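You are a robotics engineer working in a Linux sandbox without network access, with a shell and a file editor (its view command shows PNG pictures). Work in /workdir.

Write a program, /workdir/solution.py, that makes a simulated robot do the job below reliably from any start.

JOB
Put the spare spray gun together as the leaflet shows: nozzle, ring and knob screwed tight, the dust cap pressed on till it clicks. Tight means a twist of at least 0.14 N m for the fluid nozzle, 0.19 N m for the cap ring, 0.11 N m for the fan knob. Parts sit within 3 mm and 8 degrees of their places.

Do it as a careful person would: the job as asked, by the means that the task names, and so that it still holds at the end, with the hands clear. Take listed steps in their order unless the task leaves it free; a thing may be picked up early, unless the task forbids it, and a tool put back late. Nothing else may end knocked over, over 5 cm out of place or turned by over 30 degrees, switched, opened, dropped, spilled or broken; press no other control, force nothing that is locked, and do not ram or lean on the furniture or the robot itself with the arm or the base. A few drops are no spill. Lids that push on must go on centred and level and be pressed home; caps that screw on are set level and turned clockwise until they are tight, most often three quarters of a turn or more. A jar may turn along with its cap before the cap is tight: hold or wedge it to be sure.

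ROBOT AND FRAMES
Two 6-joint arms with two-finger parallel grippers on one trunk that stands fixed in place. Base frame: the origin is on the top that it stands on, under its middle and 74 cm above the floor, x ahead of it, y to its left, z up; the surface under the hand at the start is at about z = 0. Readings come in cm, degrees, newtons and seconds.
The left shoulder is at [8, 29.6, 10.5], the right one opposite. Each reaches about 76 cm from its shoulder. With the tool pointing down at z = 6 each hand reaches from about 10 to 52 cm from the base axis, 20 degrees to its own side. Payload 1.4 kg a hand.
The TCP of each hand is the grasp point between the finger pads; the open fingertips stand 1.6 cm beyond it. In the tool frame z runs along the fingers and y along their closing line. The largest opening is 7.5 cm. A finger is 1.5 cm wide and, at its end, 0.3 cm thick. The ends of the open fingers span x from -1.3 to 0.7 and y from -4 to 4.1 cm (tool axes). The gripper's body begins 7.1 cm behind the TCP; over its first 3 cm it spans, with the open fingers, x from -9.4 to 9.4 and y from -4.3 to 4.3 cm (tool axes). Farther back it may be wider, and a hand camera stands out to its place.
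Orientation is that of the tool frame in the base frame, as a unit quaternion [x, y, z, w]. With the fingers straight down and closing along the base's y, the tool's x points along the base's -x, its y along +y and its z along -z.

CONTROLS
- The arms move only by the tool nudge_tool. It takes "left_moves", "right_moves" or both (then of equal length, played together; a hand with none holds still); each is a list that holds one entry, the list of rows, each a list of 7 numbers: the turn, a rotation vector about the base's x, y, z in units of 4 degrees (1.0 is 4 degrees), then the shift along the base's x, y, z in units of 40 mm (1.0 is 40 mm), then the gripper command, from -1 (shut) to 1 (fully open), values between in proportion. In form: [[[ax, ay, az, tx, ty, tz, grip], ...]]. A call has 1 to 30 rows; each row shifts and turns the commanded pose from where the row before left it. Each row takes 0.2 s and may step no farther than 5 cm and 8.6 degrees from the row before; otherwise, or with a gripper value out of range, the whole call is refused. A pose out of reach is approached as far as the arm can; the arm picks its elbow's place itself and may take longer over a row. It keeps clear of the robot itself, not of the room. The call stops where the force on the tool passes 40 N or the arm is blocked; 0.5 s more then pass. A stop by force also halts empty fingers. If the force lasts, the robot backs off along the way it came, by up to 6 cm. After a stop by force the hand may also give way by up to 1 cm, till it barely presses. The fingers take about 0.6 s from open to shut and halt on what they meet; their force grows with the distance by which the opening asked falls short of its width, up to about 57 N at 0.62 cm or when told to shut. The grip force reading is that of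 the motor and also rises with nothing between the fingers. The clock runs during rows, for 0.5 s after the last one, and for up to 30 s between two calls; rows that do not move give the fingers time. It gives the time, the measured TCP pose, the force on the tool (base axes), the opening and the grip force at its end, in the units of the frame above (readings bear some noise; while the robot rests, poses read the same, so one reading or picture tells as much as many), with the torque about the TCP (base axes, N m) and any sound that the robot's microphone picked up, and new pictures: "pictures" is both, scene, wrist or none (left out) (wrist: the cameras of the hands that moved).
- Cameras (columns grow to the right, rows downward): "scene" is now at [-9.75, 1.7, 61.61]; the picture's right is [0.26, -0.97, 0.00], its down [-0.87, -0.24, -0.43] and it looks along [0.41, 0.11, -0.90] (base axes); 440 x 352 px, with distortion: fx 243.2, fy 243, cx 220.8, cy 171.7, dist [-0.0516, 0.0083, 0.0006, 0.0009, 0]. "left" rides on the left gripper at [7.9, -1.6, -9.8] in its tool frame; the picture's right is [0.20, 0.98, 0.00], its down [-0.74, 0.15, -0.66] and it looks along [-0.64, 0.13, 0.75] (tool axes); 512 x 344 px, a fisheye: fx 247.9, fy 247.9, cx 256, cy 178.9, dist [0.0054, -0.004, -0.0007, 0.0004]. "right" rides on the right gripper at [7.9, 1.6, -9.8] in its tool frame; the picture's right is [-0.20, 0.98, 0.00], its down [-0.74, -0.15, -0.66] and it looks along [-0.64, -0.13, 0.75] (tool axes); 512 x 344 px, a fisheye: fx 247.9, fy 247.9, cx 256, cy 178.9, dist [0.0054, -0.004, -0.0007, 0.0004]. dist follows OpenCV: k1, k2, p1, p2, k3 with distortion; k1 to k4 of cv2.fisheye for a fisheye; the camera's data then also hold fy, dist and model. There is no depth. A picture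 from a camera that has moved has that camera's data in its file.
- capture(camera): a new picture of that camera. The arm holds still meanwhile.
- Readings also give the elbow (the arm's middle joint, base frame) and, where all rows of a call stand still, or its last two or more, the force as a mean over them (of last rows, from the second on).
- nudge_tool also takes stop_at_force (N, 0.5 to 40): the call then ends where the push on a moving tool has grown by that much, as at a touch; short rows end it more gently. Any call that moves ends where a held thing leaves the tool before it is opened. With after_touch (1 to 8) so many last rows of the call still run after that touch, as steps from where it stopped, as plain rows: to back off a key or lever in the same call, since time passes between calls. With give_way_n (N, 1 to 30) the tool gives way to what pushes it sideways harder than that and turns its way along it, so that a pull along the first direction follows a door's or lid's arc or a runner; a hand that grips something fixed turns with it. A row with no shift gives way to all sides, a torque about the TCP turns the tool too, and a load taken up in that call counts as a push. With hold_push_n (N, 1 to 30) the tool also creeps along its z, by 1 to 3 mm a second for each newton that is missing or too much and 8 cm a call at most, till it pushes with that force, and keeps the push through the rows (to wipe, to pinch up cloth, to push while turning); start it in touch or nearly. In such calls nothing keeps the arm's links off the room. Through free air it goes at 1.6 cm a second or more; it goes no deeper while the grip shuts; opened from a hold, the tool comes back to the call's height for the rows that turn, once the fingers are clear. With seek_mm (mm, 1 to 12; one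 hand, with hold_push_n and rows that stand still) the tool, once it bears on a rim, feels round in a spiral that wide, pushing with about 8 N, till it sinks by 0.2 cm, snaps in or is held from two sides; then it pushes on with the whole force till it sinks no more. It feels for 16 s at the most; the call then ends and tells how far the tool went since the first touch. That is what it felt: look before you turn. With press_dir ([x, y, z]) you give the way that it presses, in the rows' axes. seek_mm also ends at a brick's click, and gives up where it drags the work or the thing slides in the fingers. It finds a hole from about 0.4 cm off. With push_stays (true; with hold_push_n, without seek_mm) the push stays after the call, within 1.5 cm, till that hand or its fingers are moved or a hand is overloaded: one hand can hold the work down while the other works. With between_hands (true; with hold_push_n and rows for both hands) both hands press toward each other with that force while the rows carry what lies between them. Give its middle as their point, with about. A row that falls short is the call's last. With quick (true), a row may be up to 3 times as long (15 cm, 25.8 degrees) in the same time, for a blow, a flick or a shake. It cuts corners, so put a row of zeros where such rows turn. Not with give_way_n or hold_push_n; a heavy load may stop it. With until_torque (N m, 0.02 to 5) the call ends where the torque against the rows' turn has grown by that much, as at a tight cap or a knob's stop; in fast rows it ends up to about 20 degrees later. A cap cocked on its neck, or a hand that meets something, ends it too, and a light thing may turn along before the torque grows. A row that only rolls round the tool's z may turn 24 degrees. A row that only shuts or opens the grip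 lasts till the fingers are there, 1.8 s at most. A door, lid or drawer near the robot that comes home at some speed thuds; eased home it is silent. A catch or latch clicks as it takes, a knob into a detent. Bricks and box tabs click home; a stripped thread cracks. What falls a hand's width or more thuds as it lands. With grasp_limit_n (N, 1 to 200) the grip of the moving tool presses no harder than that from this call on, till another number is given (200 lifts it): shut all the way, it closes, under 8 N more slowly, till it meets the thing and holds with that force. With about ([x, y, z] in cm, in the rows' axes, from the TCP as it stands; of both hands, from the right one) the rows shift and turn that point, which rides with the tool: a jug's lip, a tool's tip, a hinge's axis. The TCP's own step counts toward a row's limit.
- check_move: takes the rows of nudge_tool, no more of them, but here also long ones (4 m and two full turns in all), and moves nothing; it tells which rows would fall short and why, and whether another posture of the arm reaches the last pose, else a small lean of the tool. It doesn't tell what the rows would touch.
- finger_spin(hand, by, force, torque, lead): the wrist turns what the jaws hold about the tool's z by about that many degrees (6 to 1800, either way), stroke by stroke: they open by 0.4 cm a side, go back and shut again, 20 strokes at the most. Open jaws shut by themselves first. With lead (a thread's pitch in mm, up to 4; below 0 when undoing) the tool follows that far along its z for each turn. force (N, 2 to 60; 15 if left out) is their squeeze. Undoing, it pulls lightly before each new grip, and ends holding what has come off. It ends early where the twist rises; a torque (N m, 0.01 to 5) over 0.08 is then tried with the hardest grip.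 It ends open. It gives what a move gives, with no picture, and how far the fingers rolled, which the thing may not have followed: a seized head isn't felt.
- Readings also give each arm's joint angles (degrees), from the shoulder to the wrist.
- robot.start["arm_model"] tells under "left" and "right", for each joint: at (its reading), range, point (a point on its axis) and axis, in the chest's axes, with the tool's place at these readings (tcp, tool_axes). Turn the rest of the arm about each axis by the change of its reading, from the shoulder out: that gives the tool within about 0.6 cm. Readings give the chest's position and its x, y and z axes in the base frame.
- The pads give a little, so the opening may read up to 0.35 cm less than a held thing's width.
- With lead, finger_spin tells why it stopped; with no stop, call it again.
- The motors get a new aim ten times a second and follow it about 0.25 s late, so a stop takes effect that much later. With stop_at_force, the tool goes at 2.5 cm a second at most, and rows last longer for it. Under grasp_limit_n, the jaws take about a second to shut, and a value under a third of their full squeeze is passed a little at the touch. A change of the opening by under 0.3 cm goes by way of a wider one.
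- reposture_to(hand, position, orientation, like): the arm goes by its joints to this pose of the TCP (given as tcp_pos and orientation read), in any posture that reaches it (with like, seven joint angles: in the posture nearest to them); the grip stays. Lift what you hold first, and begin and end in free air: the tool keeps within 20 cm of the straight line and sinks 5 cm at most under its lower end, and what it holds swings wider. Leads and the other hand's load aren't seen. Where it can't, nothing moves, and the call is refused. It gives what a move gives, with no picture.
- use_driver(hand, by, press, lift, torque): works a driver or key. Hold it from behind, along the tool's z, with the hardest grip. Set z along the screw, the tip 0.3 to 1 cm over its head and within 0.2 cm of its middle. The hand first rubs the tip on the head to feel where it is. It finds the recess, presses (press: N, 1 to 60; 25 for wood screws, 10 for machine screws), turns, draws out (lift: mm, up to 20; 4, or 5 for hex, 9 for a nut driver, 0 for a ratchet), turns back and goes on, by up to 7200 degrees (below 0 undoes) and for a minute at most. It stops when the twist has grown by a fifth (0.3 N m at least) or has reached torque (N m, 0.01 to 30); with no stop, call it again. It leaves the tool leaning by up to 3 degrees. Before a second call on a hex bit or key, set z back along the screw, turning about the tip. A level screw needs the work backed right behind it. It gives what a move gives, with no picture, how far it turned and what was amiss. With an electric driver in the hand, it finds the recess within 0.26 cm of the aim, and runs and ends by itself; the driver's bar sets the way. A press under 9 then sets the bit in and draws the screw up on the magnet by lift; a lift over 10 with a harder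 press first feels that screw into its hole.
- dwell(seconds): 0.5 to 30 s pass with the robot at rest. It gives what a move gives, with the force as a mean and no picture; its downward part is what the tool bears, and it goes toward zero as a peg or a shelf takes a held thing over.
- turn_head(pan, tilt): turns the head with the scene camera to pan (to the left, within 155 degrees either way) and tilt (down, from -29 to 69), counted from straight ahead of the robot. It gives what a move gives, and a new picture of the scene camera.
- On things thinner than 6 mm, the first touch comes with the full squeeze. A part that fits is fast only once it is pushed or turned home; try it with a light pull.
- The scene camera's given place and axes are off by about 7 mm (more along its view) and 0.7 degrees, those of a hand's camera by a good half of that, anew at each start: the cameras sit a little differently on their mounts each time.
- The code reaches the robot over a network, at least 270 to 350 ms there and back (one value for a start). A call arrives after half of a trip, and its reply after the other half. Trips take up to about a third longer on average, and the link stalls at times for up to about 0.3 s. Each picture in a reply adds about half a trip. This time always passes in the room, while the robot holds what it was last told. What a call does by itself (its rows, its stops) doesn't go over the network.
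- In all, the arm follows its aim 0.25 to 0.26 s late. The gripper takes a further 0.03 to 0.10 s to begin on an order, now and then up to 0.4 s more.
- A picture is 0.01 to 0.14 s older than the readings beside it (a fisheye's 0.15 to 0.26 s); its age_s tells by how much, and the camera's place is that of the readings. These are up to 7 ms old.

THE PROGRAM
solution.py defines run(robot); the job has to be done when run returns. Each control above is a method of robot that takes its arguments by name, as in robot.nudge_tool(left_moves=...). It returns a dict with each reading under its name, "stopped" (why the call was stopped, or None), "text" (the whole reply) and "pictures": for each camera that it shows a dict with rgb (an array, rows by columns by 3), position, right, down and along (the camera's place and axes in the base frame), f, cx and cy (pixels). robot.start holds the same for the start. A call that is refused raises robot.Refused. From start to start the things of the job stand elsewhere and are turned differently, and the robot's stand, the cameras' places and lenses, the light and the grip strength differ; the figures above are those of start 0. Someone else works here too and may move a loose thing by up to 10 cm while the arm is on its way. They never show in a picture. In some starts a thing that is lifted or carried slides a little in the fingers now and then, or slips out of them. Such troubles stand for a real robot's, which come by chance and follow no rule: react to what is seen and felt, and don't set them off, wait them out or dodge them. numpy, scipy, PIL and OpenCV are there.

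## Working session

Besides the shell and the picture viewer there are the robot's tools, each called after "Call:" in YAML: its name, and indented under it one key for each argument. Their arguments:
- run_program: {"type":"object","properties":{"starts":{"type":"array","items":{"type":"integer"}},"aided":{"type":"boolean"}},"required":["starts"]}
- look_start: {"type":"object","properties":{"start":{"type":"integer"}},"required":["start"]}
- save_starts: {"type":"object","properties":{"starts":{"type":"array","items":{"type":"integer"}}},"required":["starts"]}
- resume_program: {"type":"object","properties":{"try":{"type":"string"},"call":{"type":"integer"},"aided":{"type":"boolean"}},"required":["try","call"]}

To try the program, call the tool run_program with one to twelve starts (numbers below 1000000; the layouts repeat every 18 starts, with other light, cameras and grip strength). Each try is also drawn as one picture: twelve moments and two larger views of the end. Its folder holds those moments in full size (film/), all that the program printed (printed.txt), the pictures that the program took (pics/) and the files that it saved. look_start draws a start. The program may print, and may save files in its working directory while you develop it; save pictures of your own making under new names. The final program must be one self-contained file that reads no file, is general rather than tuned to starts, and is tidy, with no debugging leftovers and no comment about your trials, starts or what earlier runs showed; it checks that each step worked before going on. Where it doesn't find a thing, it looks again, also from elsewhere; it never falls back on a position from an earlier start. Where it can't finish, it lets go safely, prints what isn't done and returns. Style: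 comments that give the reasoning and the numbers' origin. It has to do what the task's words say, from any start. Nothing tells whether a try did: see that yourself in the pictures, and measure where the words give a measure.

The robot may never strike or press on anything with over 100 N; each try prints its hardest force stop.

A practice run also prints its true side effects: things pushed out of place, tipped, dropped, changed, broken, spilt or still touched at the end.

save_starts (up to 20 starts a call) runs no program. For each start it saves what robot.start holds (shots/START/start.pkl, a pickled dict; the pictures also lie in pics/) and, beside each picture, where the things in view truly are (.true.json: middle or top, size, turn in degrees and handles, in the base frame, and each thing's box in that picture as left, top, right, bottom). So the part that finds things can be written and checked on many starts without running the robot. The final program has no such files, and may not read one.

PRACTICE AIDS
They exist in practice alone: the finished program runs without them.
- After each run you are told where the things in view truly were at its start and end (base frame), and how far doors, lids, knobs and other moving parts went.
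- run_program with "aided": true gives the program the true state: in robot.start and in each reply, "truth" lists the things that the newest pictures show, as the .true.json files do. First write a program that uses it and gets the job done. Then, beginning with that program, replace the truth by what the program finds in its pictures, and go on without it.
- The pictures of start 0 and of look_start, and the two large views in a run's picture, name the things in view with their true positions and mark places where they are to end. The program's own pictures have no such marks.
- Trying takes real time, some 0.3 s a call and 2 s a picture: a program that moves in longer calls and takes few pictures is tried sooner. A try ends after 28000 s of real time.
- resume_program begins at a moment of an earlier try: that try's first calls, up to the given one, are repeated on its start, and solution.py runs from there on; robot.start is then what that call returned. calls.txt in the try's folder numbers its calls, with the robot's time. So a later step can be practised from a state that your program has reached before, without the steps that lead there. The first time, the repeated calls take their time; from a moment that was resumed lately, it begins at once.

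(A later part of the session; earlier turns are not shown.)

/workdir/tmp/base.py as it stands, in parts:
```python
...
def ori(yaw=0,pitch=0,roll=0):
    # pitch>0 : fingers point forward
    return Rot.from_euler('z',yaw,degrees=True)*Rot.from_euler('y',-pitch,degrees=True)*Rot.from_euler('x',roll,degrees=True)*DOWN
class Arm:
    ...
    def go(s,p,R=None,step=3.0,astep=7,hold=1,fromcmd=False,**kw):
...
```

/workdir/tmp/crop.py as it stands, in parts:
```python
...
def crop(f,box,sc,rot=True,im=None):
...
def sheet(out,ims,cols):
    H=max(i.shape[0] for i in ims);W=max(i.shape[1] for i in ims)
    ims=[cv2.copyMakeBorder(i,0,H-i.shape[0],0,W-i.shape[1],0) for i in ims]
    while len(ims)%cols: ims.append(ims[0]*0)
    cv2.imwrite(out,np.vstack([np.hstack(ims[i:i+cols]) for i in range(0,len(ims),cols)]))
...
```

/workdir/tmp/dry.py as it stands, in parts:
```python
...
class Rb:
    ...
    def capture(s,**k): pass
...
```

View /workdir/tmp/a.png

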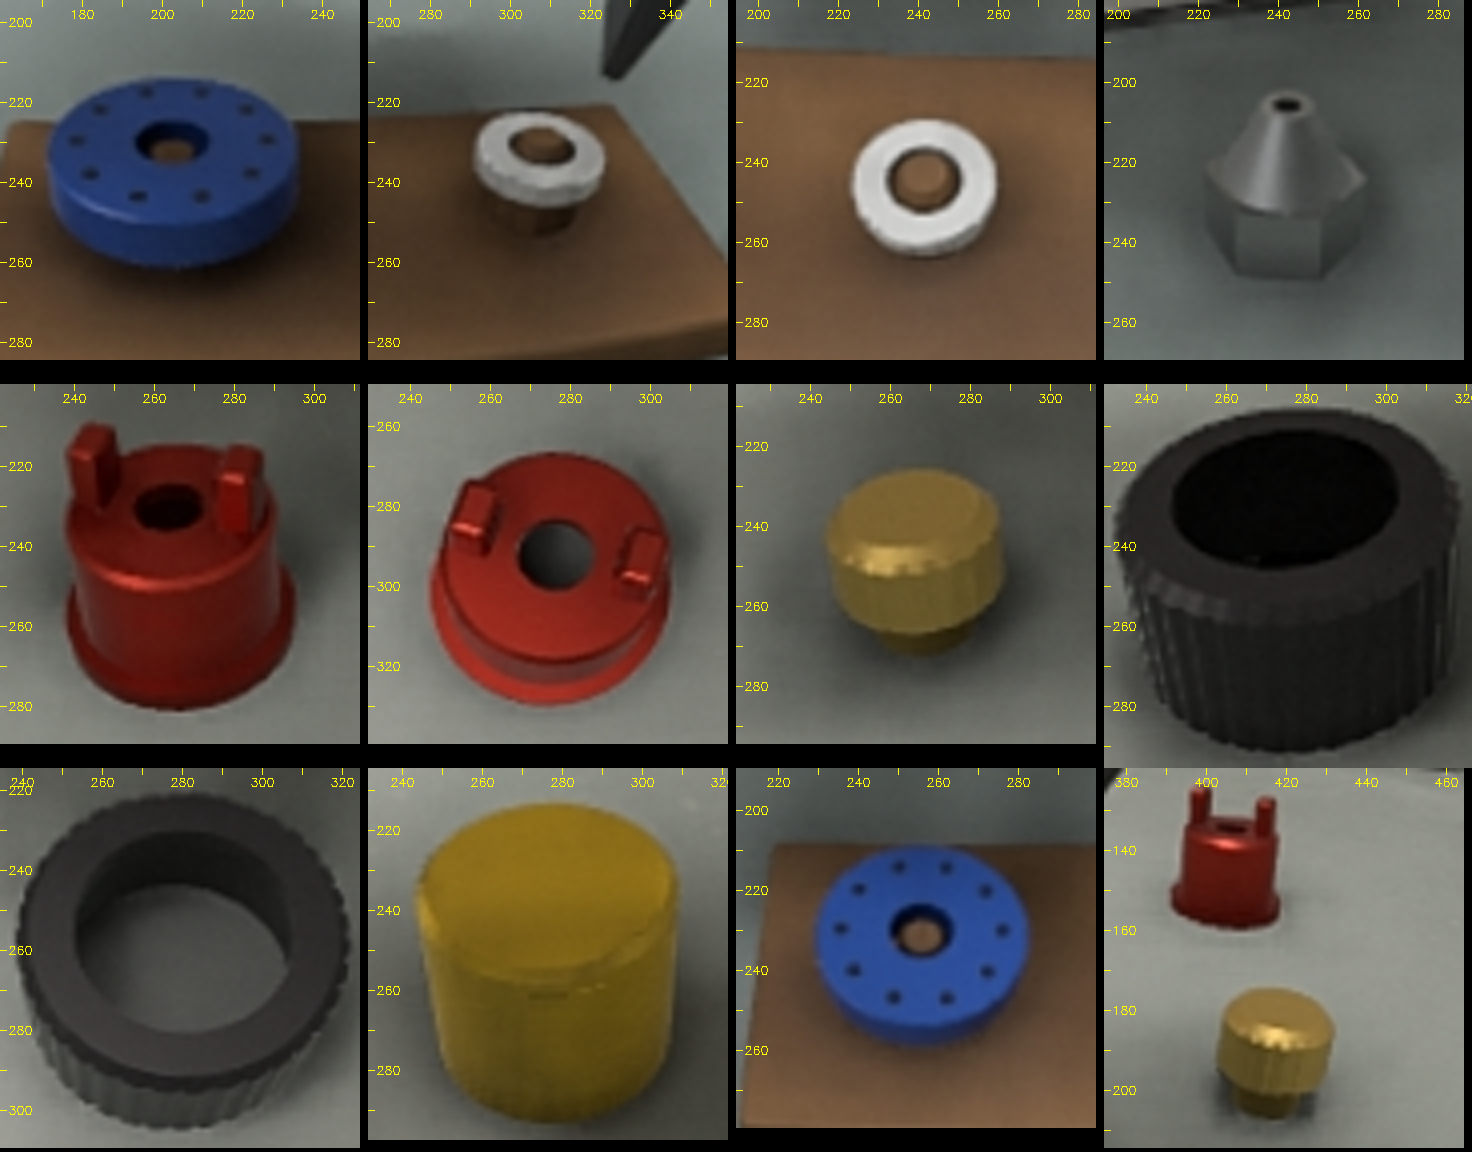

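View /workdir/tmp/b.png

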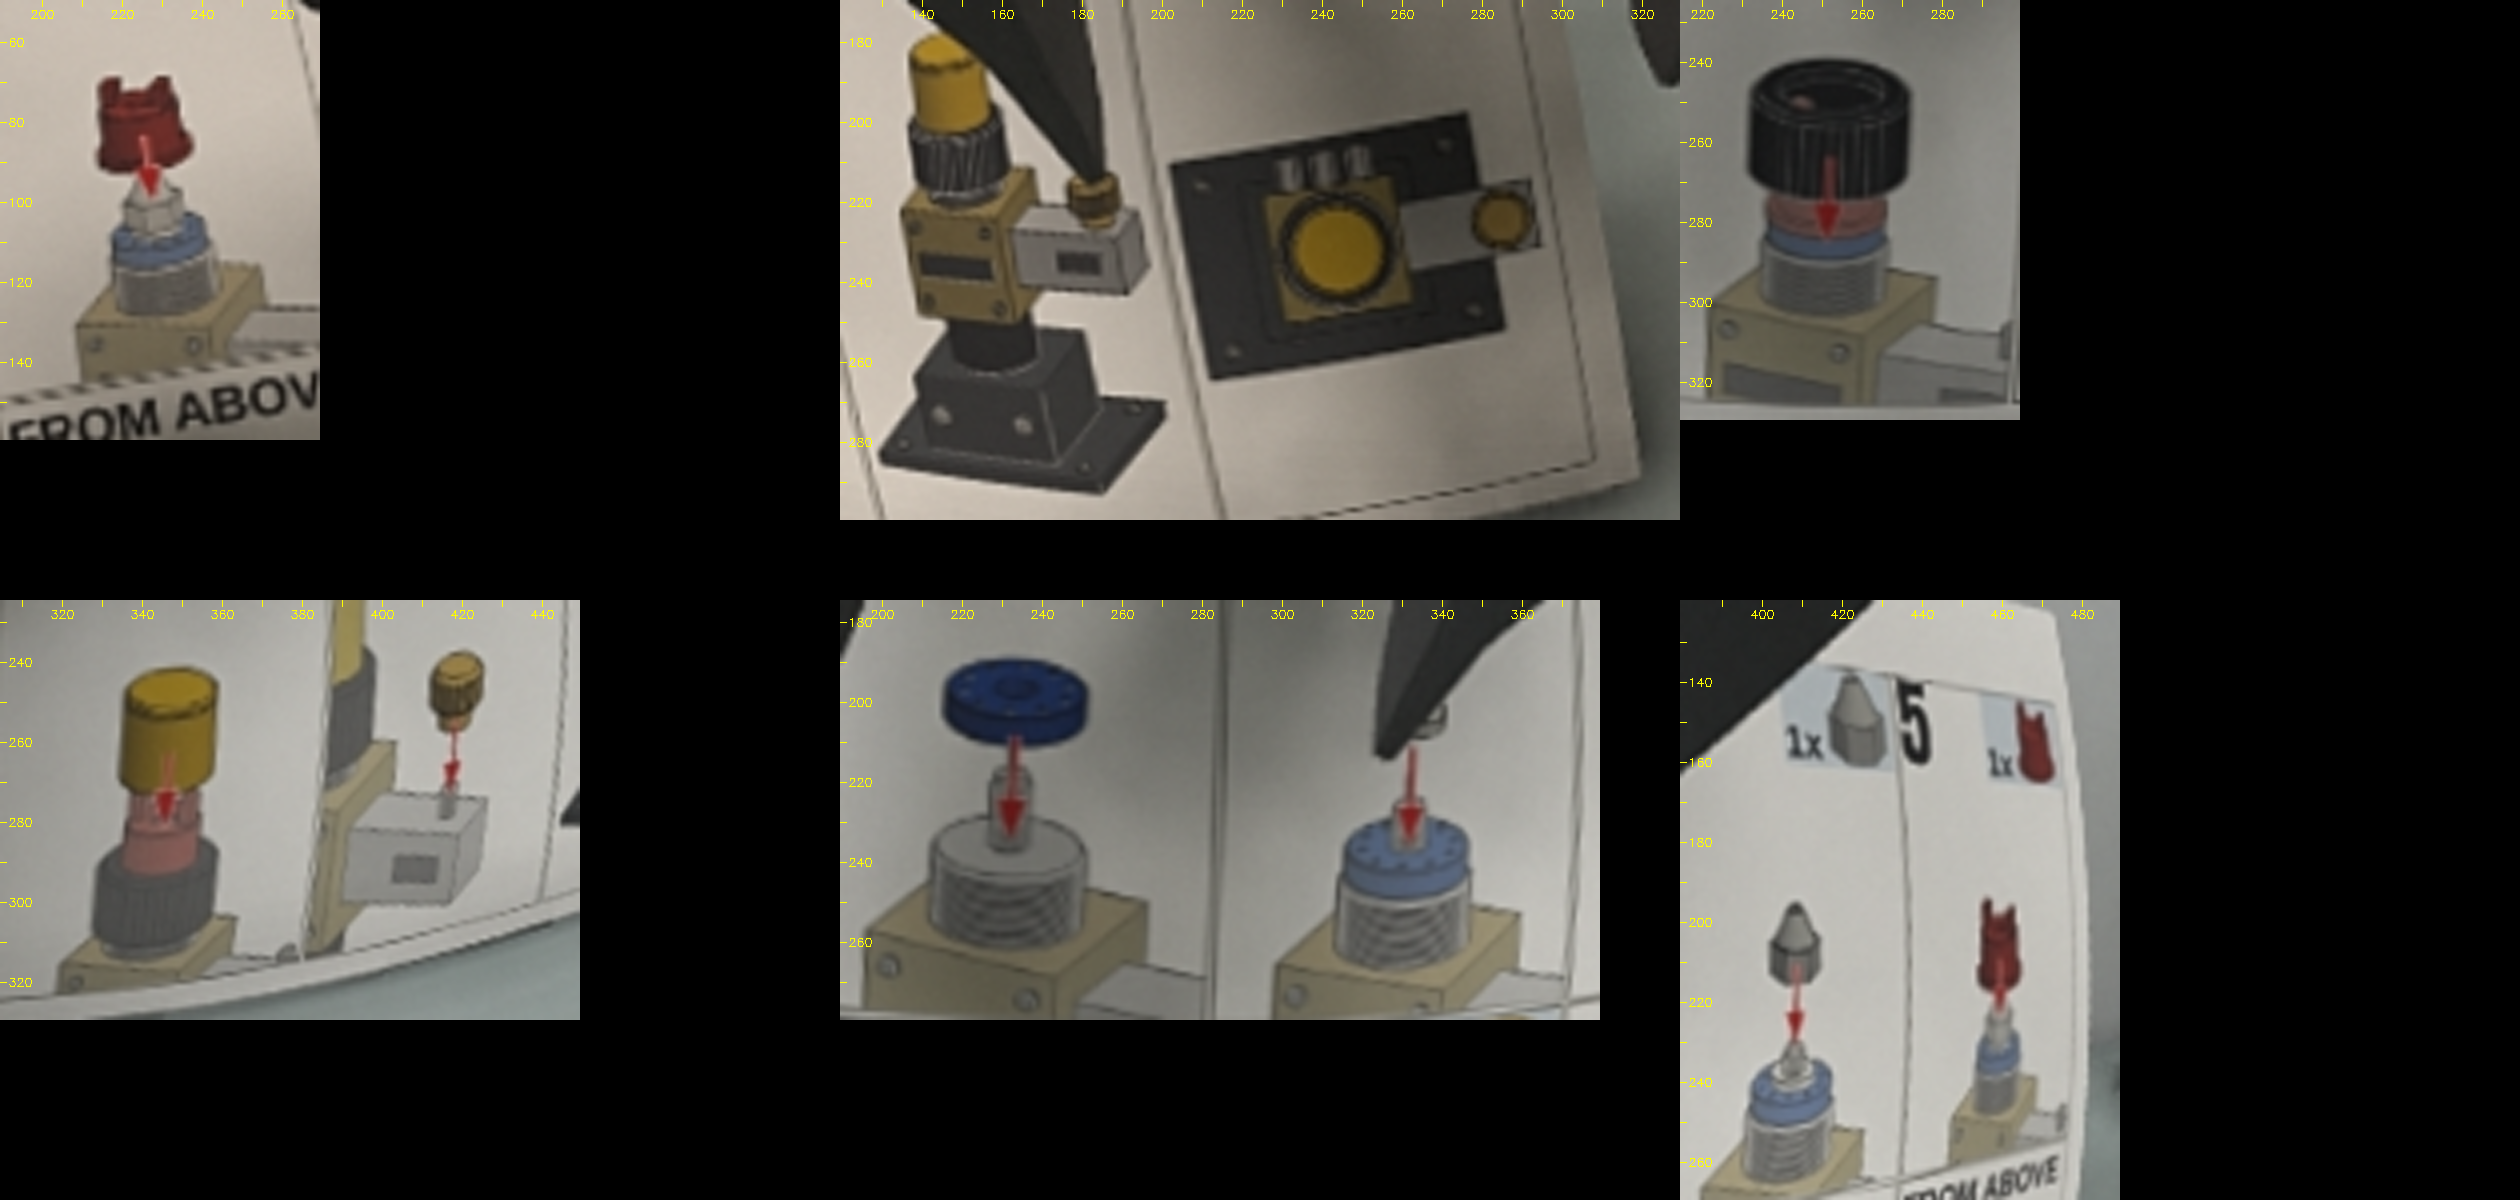

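```bash
cd /workdir; mkdir -p src; cat > src/a_geom.py <<'E'
import cv2
import numpy as np
from scipy.spatial import ConvexHull
from scipy.spatial.transform import Rotation

X, Y, Z = np.eye(3)


# ---------------------------------------------------------------- poses (4 x 4, cm)

def vec(*values):
    return np.array(values, float)


def unit(v):
    return v / (np.linalg.norm(v, axis=-1, keepdims=True) + 1e-12)


def turn(rotvec_deg):
    return Rotation.from_rotvec(rotvec_deg, degrees=True).as_matrix()


def rotvec(R):
    return Rotation.from_matrix(R[:3, :3]).as_rotvec(degrees=True)


def pose(p=(0, 0, 0), R=np.eye(3)):
    T = np.eye(4)
    T[:3, :3], T[:3, 3] = R, p
    return T


def inv(T):
    return pose(-T[:3, :3].T @ T[:3, 3], T[:3, :3].T)


def apply(T, points):
    return np.asarray(points, float) @ T[:3, :3].T + T[:3, 3]


def shifted(T, d):
    return pose(T[:3, 3] + d, T[:3, :3])


def about(point, rotvec_deg):
    """The motion that turns everything about a point."""
    R = turn(rotvec_deg)
    return pose(point - R @ point, R)


def bearing(v):
    return np.degrees(np.arctan2(v[1], v[0]))


def wrap(angle, period=360.0):
    return (angle + period / 2) % period - period / 2


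def angle_between(a, b):
    return np.degrees(np.arccos(np.clip(unit(a) @ unit(b), -1, 1)))


def swing(a, b):
    """The shortest rotation vector that takes direction a to b."""
    return unit(np.cross(a, b)) * angle_between(a, b)


# ---------------------------------------------------------------- pictures

class Picture:
    """One picture with its lens. T is the camera's pose as the robot reads it."""

    def __init__(self, data):
        u, _, v = np.linalg.svd(np.array([data["right"], data["down"], data["along"]], float).T)
        self.T = pose(data["position"], u @ v)
        self.f = vec(data["f"], data.get("fy", data["f"]))
        self.c = vec(data["cx"], data["cy"])
        self.k = np.array(data["dist"], float)
        self.fisheye = data["model"] == "fisheye"
        self.rgb = np.ascontiguousarray(data["rgb"]).astype(np.float32)
        self.size = vec(*self.rgb.shape[1::-1])

    def project(self, points):
        """Pixels of points that are given in the camera's frame."""
        x, y, z = np.moveaxis(points, -1, 0)
        k = self.k
        if self.fisheye:
            r = np.hypot(x, y) + 1e-12
            t = np.arctan2(r, z)
            s = np.minimum(t * t, 2.0)
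            g = t * (1 + s * (k[0] + s * (k[1] + s * (k[2] + s * k[3])))) / r
            return np.stack([x * g, y * g], -1) * self.f + self.c
        x, y = x / np.maximum(z, 1e-3), y / np.maximum(z, 1e-3)
        s = np.minimum(x * x + y * y, 3.0)
        g = 1 + s * (k[0] + s * (k[1] + s * k[4]))
        return np.stack([x * g + 2 * k[2] * x * y + k[3] * (s + 2 * x * x),
                         y * g + k[2] * (s + 2 * y * y) + 2 * k[3] * x * y], -1) * self.f + self.c

    def rays(self, pixels):
        """Unit rays in the camera's frame: the projection, undone step by step."""
        goal = (np.asarray(pixels, float) - self.c) / self.f
        m = goal.copy()
        for _ in range(3 if self.fisheye else 8):
            r = np.linalg.norm(m, axis=-1, keepdims=True) + 1e-12
            ray = (np.concatenate([m * np.sin(r) / r, np.cos(r)], -1) if self.fisheye
                   else unit(np.concatenate([m, np.ones_like(r)], -1)))
            m = m + goal - (self.project(ray) - self.c) / self.f
        return ray

    def inside(self, pixels, border=3):
        """The fisheye's round frame lies 262 px from the picture's middle."""
        ok = np.all((pixels > border) & (pixels < self.size - 1 - border), -1)
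        return ok & (np.linalg.norm(pixels - self.c, axis=-1) < 255) if self.fisheye else ok

    def sample(self, pixels, image=None):
        image = self.rgb if image is None else image
        grid = pixels.reshape(-1, pixels.shape[-2] if pixels.ndim > 2 else 1, 2).astype(np.float32)
        values = cv2.remap(image, grid, None, cv2.INTER_CUBIC, borderMode=cv2.BORDER_REPLICATE)
        return values.reshape(pixels.shape[:-1] + image.shape[2:])


# ---------------------------------------------------------------- shapes

class Solid:
    """A convex piece of one material. Its outline is traced unless it only hides things."""

    def __init__(self, points, material, traced=True):
        hull = ConvexHull(points)
        self.points = np.asarray(points, float)[hull.vertices]
        self.planes = np.unique(hull.equations.round(5), axis=0)
        self.middle = self.points.mean(0)
        self.radius = np.linalg.norm(self.points - self.middle, axis=1).max()
        self.material, self.traced = material, traced

    def depth(self, eye, rays):
        """How far each ray from the eye goes till it enters; infinite where it misses."""
        out = np.full(len(rays), np.inf)
        near = np.linalg.norm(np.cross(rays, self.middle - eye), axis=1) < self.radius
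        if near.any():
            slope = rays[near] @ self.planes[:, :3].T
            t = -(self.planes[:, :3] @ eye + self.planes[:, 3]) / np.where(np.abs(slope) < 1e-9, 1e-9, slope)
            enter = np.where(slope < -1e-9, t, -np.inf).max(1)
            leave = np.where(slope < -1e-9, np.inf, t).min(1)
            out[near] = np.where((enter < leave) & (enter > 0), enter, np.inf)
        return out

    def outline(self, eye):
        """The corners of the silhouette as the eye sees it, in their order."""
        w = unit(self.middle - eye)
        u = unit(np.cross(w, X if abs(w[0]) < 0.8 else Y))
        d = self.points - eye
        flat = np.stack([d @ u, d @ np.cross(w, u)], -1) / np.maximum(d @ w, 1e-3)[:, None]
        return self.points[cv2.convexHull((1000 * flat).astype(np.float32), returnPoints=False)[:, 0]]


class Mark:
    """A closed line on a flat face: the rim of a hole or of a label."""

    def __init__(self, points, normal, material):
        self.points, self.normal, self.material = np.asarray(points, float), np.asarray(normal, float), material
        self.middle = self.points.mean(0)


def circle(radius, z, n=40, at=(0, 0)):
    a = np.arange(n) * 2 * np.pi / n
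    return np.stack([at[0] + radius * np.cos(a), at[1] + radius * np.sin(a), np.full(n, z)], -1)


def lathe(profile, material, n=40, at=(0, 0), traced=True):
    """A turned piece from its (radius, height) corners."""
    return Solid(np.vstack([circle(r, z, n, at) for r, z in profile]), material, traced)


def block(xs, ys, zs, material, bevel=0.0, traced=True):
    """A box whose edges are rounded with the given radius."""
    round_ = np.unique(unit(vec(*np.ndindex(3, 3, 3))[1:]).round(6), axis=0) if bevel else np.zeros((1, 3))
    low, high = np.array([xs, ys, zs], float).T
    corners = [np.where(side, high - bevel, low + bevel) + bevel * round_ * np.where(side, 1, -1)
               for side in np.ndindex(2, 2, 2)]
    return Solid(np.vstack(corners), material, traced)


def first_hit(scene, rays):
    """Depth, and piece, that each ray meets first. A scene lists (pieces, pose in the camera's frame)."""
    depth, hit = np.full(len(rays), np.inf), np.full(len(rays), None)
    for pieces, T in scene:
        eye, local = inv(T)[:3, 3], rays @ T[:3, :3]
        for piece in pieces:
            if isinstance(piece, Solid):
                d = piece.depth(eye, local)
                hit[d < depth] = piece
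                depth = np.minimum(depth, d)
    return depth, hit
E
cat > src/b_fit.py <<'E'


# ---------------------------------------------------------------- fitting shapes to edges

class Contour:
    """Points along the visible edges of a shape, with their outward normals in the picture."""

    def __init__(self, picture, pieces, T, others=(), spacing=2.5):
        eye = inv(T)[:3, 3]
        points, tangents, owners = [np.zeros((0, 3))], [np.zeros((0, 3))], []
        for piece in pieces:
            if isinstance(piece, Solid):
                if not piece.traced:
                    continue
                corners = piece.outline(eye)
            elif unit(eye - piece.middle) @ piece.normal > 0.2:
                corners = piece.points
            else:
                continue
            corners = np.vstack([corners, corners[:1]])
            rays = unit(corners - eye)
            along = np.r_[0, np.cumsum(np.linalg.norm(np.diff(rays, axis=0), axis=1))] * picture.f[0]
            at = np.arange(spacing / 2, along[-1], spacing)
            i = np.searchsorted(along, at) - 1
            step = corners[i + 1] - corners[i]
            points.append(corners[i] + step * ((at - along[i]) / (along[i + 1] - along[i]))[:, None])
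            outward = np.cross(rays[0], rays[1]) @ (piece.middle - eye) < 0
            tangents.append(unit(step) * (1 if outward else -1))
            owners += [piece] * len(at)
        points, tangents, owners = np.vstack(points), np.vstack(tangents), np.array(owners, object)
        seen = apply(T, points)
        pixels = picture.project(seen)
        t = unit(picture.project(apply(T, points + 0.01 * tangents)) - pixels)
        normals = np.stack([-t[:, 1], t[:, 0]], -1)
        # An edge counts where its own piece shows just inside it, and other material just outside.
        scene = [(pieces, T), *others]
        distance = np.linalg.norm(seen, axis=1)
        inner_depth, inner = first_hit(scene, picture.rays(pixels - 0.8 * normals))
        outer_depth, outer = first_hit(scene, picture.rays(pixels + 1.8 * normals))
        keep = picture.inside(pixels)
        for i, piece in enumerate(owners):
            if isinstance(piece, Solid):
                keep[i] &= inner[i] is piece and outer_depth[i] > distance[i] - 0.6
                keep[i] &= outer[i] is None or outer[i].material != piece.material
            else:
                keep[i] &= min(inner_depth[i], outer_depth[i]) > distance[i] - 0.6
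        self.points, self.pixels, self.normals = points[keep], pixels[keep], normals[keep]
        self.owners = owners[keep]
        self.materials = np.array([piece.material for piece in self.owners], str)
E
cat > tmp/v.py <<'E'
import sys,json,pickle,glob,os
sys.path.insert(0,'/workdir/tmp')
from crop import crop,sheet
_src=''.join(open(f).read() for f in sorted(glob.glob('/workdir/src/[a-y]_*.py')))
exec(compile(_src,'/workdir/tmp/_all.py','exec'))
open('/workdir/tmp/_all.py','w').write(_src)
np.set_printoptions(precision=2,suppress=True,linewidth=170)
def load(path):
    path=path.replace('.png','')
    d=json.load(open(path+'.json')); d['rgb']=cv2.imread(path+'.png')[...,::-1].copy()
    p=Picture(d); p.name=path; return p
def start(s): return pickle.load(open(f'/workdir/shots/{s}/start.pkl','rb'))
def draw(pic,sets,sc=3,box=None,label=None,margin=15):
    """sets: list of (pixels,color bgr)"""
    allp=np.vstack([s[0] for s in sets]+[np.zeros((0,2))])
    if box is None:
        if len(allp)==0: box=(0,0,*pic.size.astype(int))
        else:
            lo=np.maximum(allp.min(0)-margin,0).astype(int); hi=np.minimum(allp.max(0)+margin,pic.size).astype(int); box=(*lo,*hi)
    x0,y0,x1,y1=box
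    im=cv2.resize(np.clip(pic.rgb,0,255).astype(np.uint8)[y0:y1,x0:x1,::-1],None,fx=sc,fy=sc,interpolation=cv2.INTER_CUBIC)
    for px,col in sets:
        for u,v in px:
            cv2.circle(im,(int(((u-x0+.5)*sc-.5)*16),int(((v-y0+.5)*sc-.5)*16)),12 if sc>2 else 8,col,-1,cv2.LINE_AA,4)
    if pic.fisheye: im=im[::-1,::-1].copy()
    if label: cv2.putText(im,label,(3,12),0,0.4,(0,255,255),1)
    return im
E
cat > tmp/t3.py <<'E'
from v import *
ims=[]
for s in (1,4,9,12,14,17):
  d=start(s); p=Picture(d['pictures']['left'])
  ims.append(crop(None,(90,0,460,230),2,im=np.clip(255*(p.rgb[...,::-1]/255)**0.7,0,255).astype(np.uint8)))
sheet('/workdir/tmp/a.png',ims[:4],2)
for s in range(3):
  d=start(s)
  for h in ('left','right'):
    p=Picture(d['pictures'][h]); T=pose(d[h+'_tcp_pos'],Rotation.from_quat(d[h+'_orientation']).as_matrix())
    M=inv(T)@p.T; print(h,p.f,p.c,M[:3,3].round(3),M[:3,:3].T.round(4).tolist())
E
cd tmp; python3 t3.py
```

```text
left [247.9 247.9] [256.  178.9] [ 7.84 -1.73 -9.79] [[0.2024, 0.9793, 0.0019], [-0.7377, 0.1538, -0.6574], [-0.6441, 0.1317, 0.7536]]
right [247.9 247.9] [256.  178.9] [ 8.    1.5  -9.75] [[-0.2036, 0.9791, 0.0011], [-0.7384, -0.1529, -0.6568], [-0.6429, -0.1345, 0.7541]]
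left [247.9 247.9] [256.  178.9] [ 7.91 -1.53 -9.78] [[0.203, 0.9792, -0.0006], [-0.7384, 0.1527, -0.6568], [-0.6431, 0.1338, 0.754]]
right [247.9 247.9] [256.  178.9] [ 7.8   1.77 -9.74] [[-0.2033, 0.9791, -0.0016], [-0.7373, -0.1542, -0.6577], [-0.6442, -0.1325, 0.7533]]
left [247.9 247.9] [256.  178.9] [ 7.8  -1.73 -9.75] [[0.2035, 0.9791, 0.0004], [-0.74, 0.1541, -0.6547], [-0.641, 0.133, 0.7559]]
right [247.9 247.9] [256.  178.9] [ 7.89  1.46 -9.77] [[-0.2029, 0.9792, 0.0005], [-0.7394, -0.1529, -0.6557], [-0.642, -0.1334, 0.755]]
```

View /workdir/tmp/a.png

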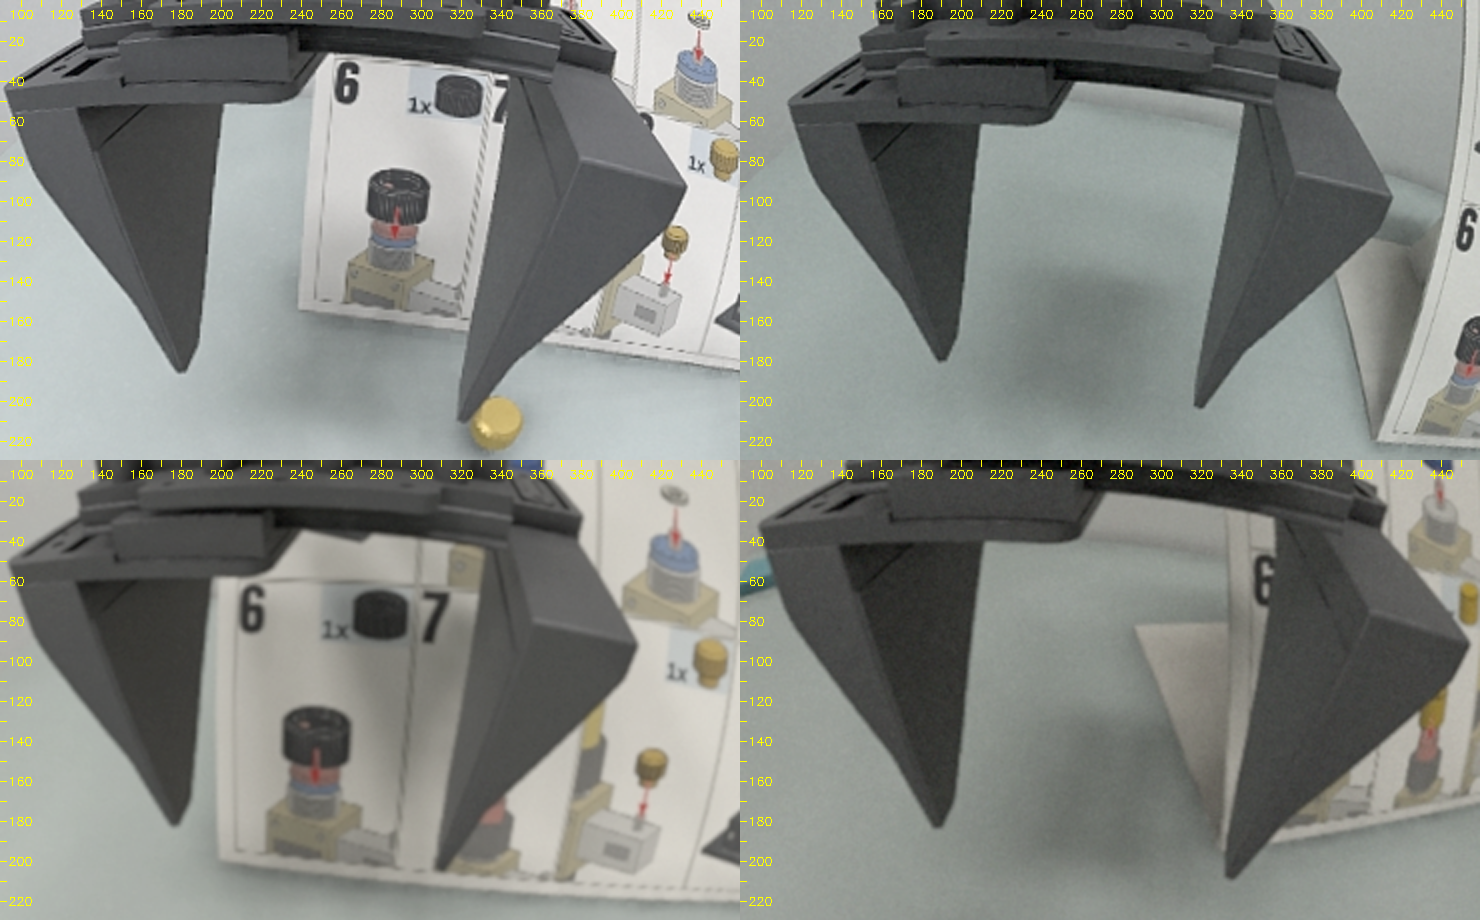

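```bash
cd /workdir; cat tmp/base.py tmp/kin.py > solution.py; cat >> solution.py <<'E'
def run(robot):
    L=Arm(robot,'left'); R=Arm(robot,'right')
    log=[]
    def cap(h):
        r=robot.capture(camera=h); d={k:v for k,v in L.last.items() if k.startswith('left')}; d.update({k:v for k,v in R.last.items() if k.startswith('right')})
        print(h,list(r.keys()) if not log else '')
        log.append((h,r))
    L.go([33,27,22],ori(-20,25)); R.go([33,-27,22],ori(20,25))
    for g in (1,0.3,-0.3,-1):
        L.grip=R.grip=g
        L.go(L.p,hold=6); R.go(R.p,hold=6); cap('left'); cap('right')
    L.grip=R.grip=1
    L.go([30,14,23],ori(0,25),hold=5)
    R.go([30,0,26],ori(90,50),hold=3); cap('right')
    L.grip=-1; L.go([30,12,23],ori(0,25),hold=5); cap('right')
    L.go([30,12,23],ori(-45,25),hold=5); cap('right')
    L.grip=1; L.go([30,12,24],ori(-75,55),hold=5); cap('right'); cap('left')
    L.go([30,19,24],ori(0,25),hold=5); cap('right')
    pickle.dump(log,open('fing.pkl','wb'))
E
```

```text
(no output)
```

Call:
run_program:
  starts: [7]

```text
start 7: the program ran to its end; ended at 51 s after 30 calls; force stops 0; side effects: none; picture: runs/006_start7/film.png
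truly, at the start (base frame, cm): air baffle middle [26.2, 27.3, 2.2], turned -81.0 degrees; nozzle seal middle [27.1, 21.2, 2.0], turned -81.0 degrees; air cap middle [42.2, -31.4, 1.8], turned -123.0 degrees; fluid nozzle middle [38.1, 12.1, 1.1], turned -83.0 degrees; cap ring middle [23.7, -19.7, 1.4], turned 97.0 degrees; dust cap middle [15.4, -8.4, 1.7], turned 4.0 degrees; fan knob middle [31.1, -29.7, 1.1], turned 82.0 degrees; peg board middle [26.6, 24.3, 1.2], turned -81.0 degrees; leaflet middle [54.1, 5.8, 13.3], turned -87.0 degrees; sealed lacquer tin middle [65.5, -49.0, 3.9], turned -130.0 degrees; painted swatch middle [66.5, 56.0, 0.9], turned -65.0 degrees
truly, at the end (base frame, cm): air baffle middle [26.2, 27.3, 2.2], turned -81.0 degrees; nozzle seal middle [27.1, 21.2, 2.0], turned -81.0 degrees; air cap middle [42.2, -31.4, 1.8], turned -123.0 degrees; fluid nozzle middle [38.1, 12.1, 1.1], turned -83.0 degrees; cap ring middle [23.7, -19.7, 1.4], turned 97.0 degrees; dust cap middle [15.4, -8.4, 1.7], turned 4.0 degrees; fan knob middle [31.1, -29.7, 1.1], turned 82.0 degrees; peg board middle [26.6, 24.3, 1.2], turned -81.0 degrees; leaflet middle [54.1, 5.8, 13.3], turned -87.0 degrees
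left go [33. 27. 22.] -> [33.12 27.23 22.  ] err [0.12 0.23 0.  ] rot err [0.  0.1 0.4] None [1.8, 0.1, 3.3]
right go [ 33. -27.  22.] -> [ 33.17 -27.25  22.05] err [ 0.17 -0.25  0.05] rot err [-0.2  0.1 -0.8] None [0.8, -0.5, 2.4]
left go [33.12 27.23 22.  ] -> [33.1  27.21 21.99] err [-0.02 -0.02 -0.01] rot err [0.1 0.1 0. ] None [1.9, 0.1, 2.5]
right go [ 33.17 -27.25  22.05] -> [ 33.16 -27.24  22.03] err [-0.01  0.01 -0.02] rot err [-0.  -0.   0.1] None [1.2, -0.8, 1.4]
left ['stopped', 'text', 'taken', 'pictures']
right 
left go [33.1  27.21 21.99] -> [33.09 27.2  21.98] err [-0.01 -0.01 -0.01] rot err [0. 0. 0.] None [0.9, -0.9, 1.0]
right go [ 33.16 -27.24  22.03] -> [ 33.14 -27.14  22.04] err [-0.02  0.1   0.01] rot err [0.1 0.  0.1] None [1.2, -0.4, 0.3]
left 
right 
left go [33.09 27.2  21.98] -> [33.06 27.2  21.95] err [-0.03  0.   -0.03] rot err [-0.  -0.2 -0.1] None [2.2, 0.2, 1.4]
right go [ 33.14 -27.14  22.04] -> [ 33.14 -27.13  22.03] err [ 0.    0.01 -0.01] rot err [-0.  -0.   0.1] None [1.2, -0.9, -0.3]
left 
right 
left go [33.06 27.2  21.95] -> [33.02 27.19 21.94] err [-0.04 -0.01 -0.01] rot err [-0.1  0.1 -0. ] None [-1.1, 1.2, -1.6]
right go [ 33.14 -27.13  22.03] -> [ 33.13 -27.12  22.03] err [-0.01  0.01  0.  ] rot err [-0.  -0.   0.1] None [0.8, 0.3, 1.4]
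left 
right 
left go [30. 14. 23.] -> [30.01 13.89 22.93] err [ 0.01 -0.11 -0.07] rot err [-0.1 -0.1 -0.6] None [-1.1, 0.6, -2.6]
right go [30.  0. 26.] -> [29.95 -0.16 25.91] err [-0.05 -0.16 -0.09] rot err [-0.2  0.2 -0.2] None [-1.3, -2.1, -3.1]
right 
left go [30. 12. 23.] -> [29.97 12.03 23.05] err [-0.03  0.03  0.05] rot err [-0.1 -0.1  0.1] None [-1.2, 2.6, -2.9]
right 
left go [30. 12. 23.] -> [29.98 11.91 22.9 ] err [-0.02 -0.09 -0.1 ] rot err [0.7 0.  0.4] None [0.5, -1.5, 1.7]
right 
left go [30. 12. 24.] -> [29.93 12.01 24.09] err [-0.07  0.01  0.09] rot err [-0.1  0.5  0. ] None [2.1, -0.9, 1.8]
right 
left 
left go [30. 19. 24.] -> [30.07 18.93 23.87] err [ 0.07 -0.07 -0.13] rot err [ 0.3 -0.4 -0.8] None [-1.8, 1.0, -2.2]
right
```

```bash
cd /workdir/runs/006_start7; ls . pics | tr '\n' ' '; cd /workdir/tmp; cat > t4.py <<'E'
from v import *
fs=sorted(glob.glob('/workdir/runs/006_start7/pics/*.png'))[3:]
ims=[]
for f in fs[-6:]+[fs[6],fs[4]]:
    im=np.clip(255*(cv2.imread(f)/255)**0.6,0,255).astype(np.uint8)[::-1,::-1].copy(); cv2.putText(im,f[-13:],(3,14),0,.5,(0,255,255)); ims.append(im)
sheet('a.png',ims,3)
E
python3 t4.py
```

```text
.: calls.txt film film.png fing.pkl pics printed.txt solution.py  pics: 000_left.json 000_left.png 000_right.json 000_right.png 000_scene.json 000_scene.png 006_left.json 006_left.png 007_right.json 007_right.png 011_left.json 011_left.png 012_right.json 012_right.png 016_left.json 016_left.png 017_right.json 017_right.png 021_left.json 021_left.png 022_right.json 022_right.png 026_right.json 026_right.png 029_right.json 029_right.png 031_right.json 031_right.png 034_right.json 034_right.png 035_left.json 035_left.png 038_right.json 038_right.png 
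```

View /workdir/tmp/a.png

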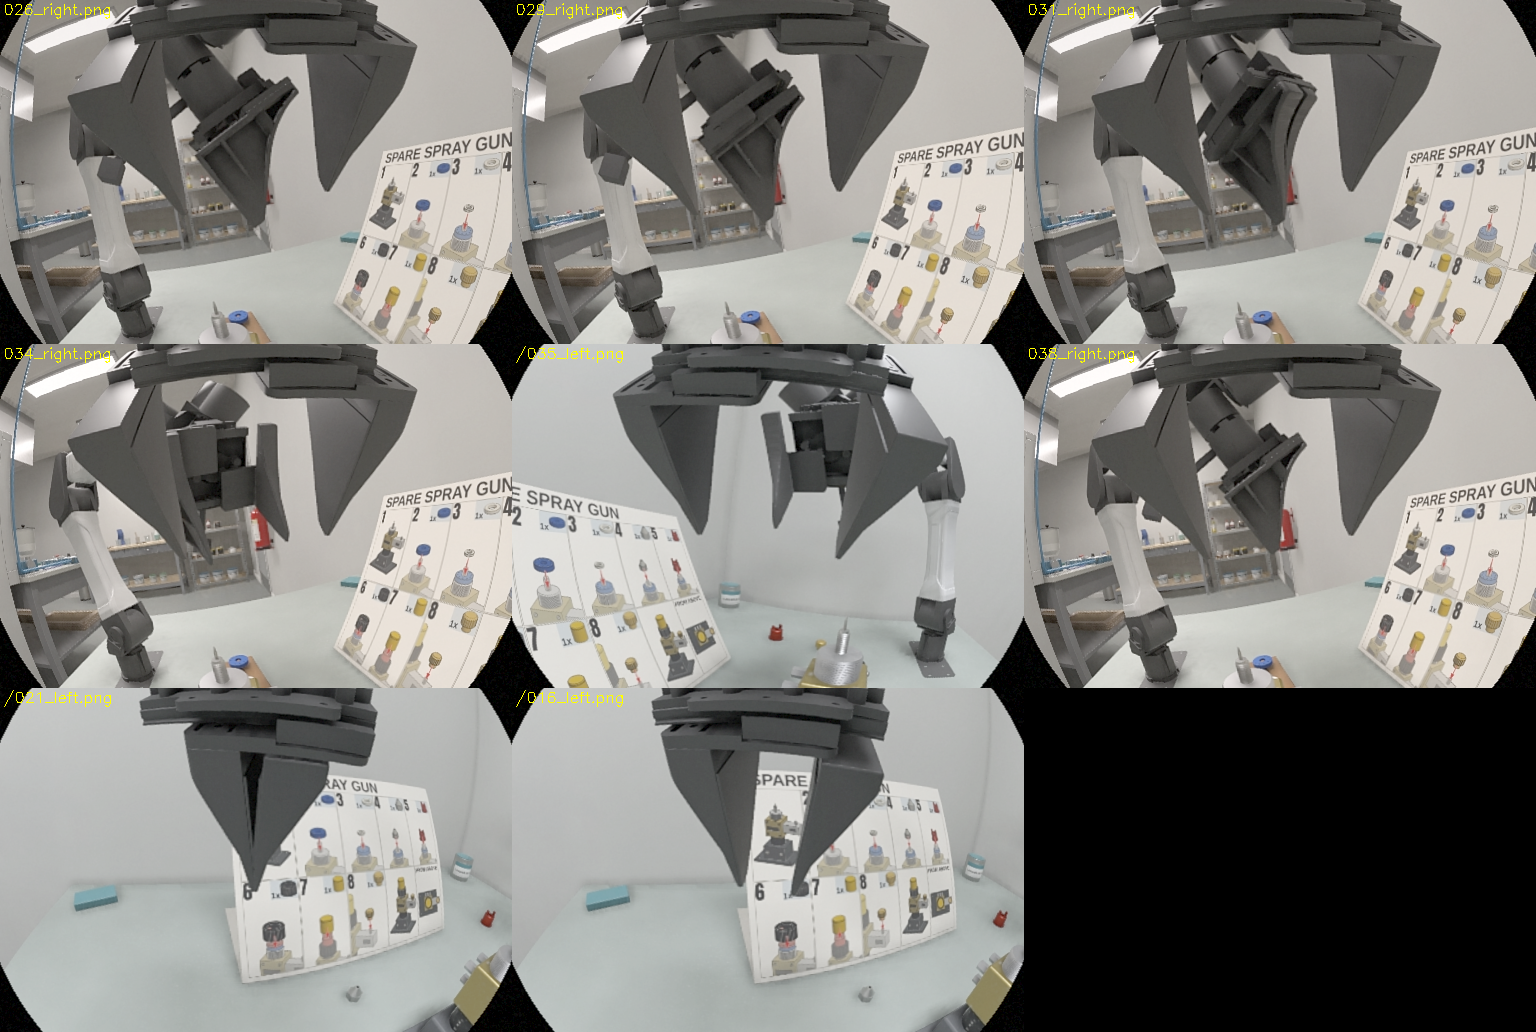

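```bash
cd /workdir/tmp; cat > t5.py <<'E'
from v import *
D='/workdir/runs/006_start7/pics/'
ims=[]
def ortho(pic,Ttool,y):
    xs=np.arange(-13,12,1/30); zs=np.arange(-20,4,1/30)
    G=np.stack(np.broadcast_arrays(xs[None,:],y,zs[:,None]),-1)
    im=pic.sample(pic.project(apply(inv(pic.T)@Ttool,G)))
    im=np.clip(255*(np.maximum(im[...,::-1],0)/255)**0.55,0,255).astype(np.uint8).copy()
    for x in range(-12,12,2):
        u=int((x+13)*30); cv2.putText(im,str(x),(u-6,12),0,.4,(0,0,255))
        for z in range(-20,4,2): cv2.circle(im,(u,int((z+20)*30)),1,(0,255,255),-1)
    for z in range(-18,4,2): cv2.putText(im,str(z),(2,int((z+20)*30)+4),0,.4,(0,0,255))
    return im
from base import ori
T=pose([29.97,12.03,23.05],ori(0,25).as_matrix())
ims.append(ortho(load(D+'029_right'),T,-0.3))
T=pose([30.07,18.93,23.87],ori(0,25).as_matrix())
ims.append(ortho(load(D+'038_right'),T,-3.9))
sheet('a.png',ims,2)
ims=[]
for f in ('021_left','016_left','006_left','022_right','017_right','007_right'):
    ims.append(crop(None,(170,130,350,230),3,im=np.clip(255*(cv2.imread(D+f+'.png')/255)**0.6,0,255).astype(np.uint8)))
sheet('b.png',ims,3)
E
python3 t5.py
```

```text
(no output)
```

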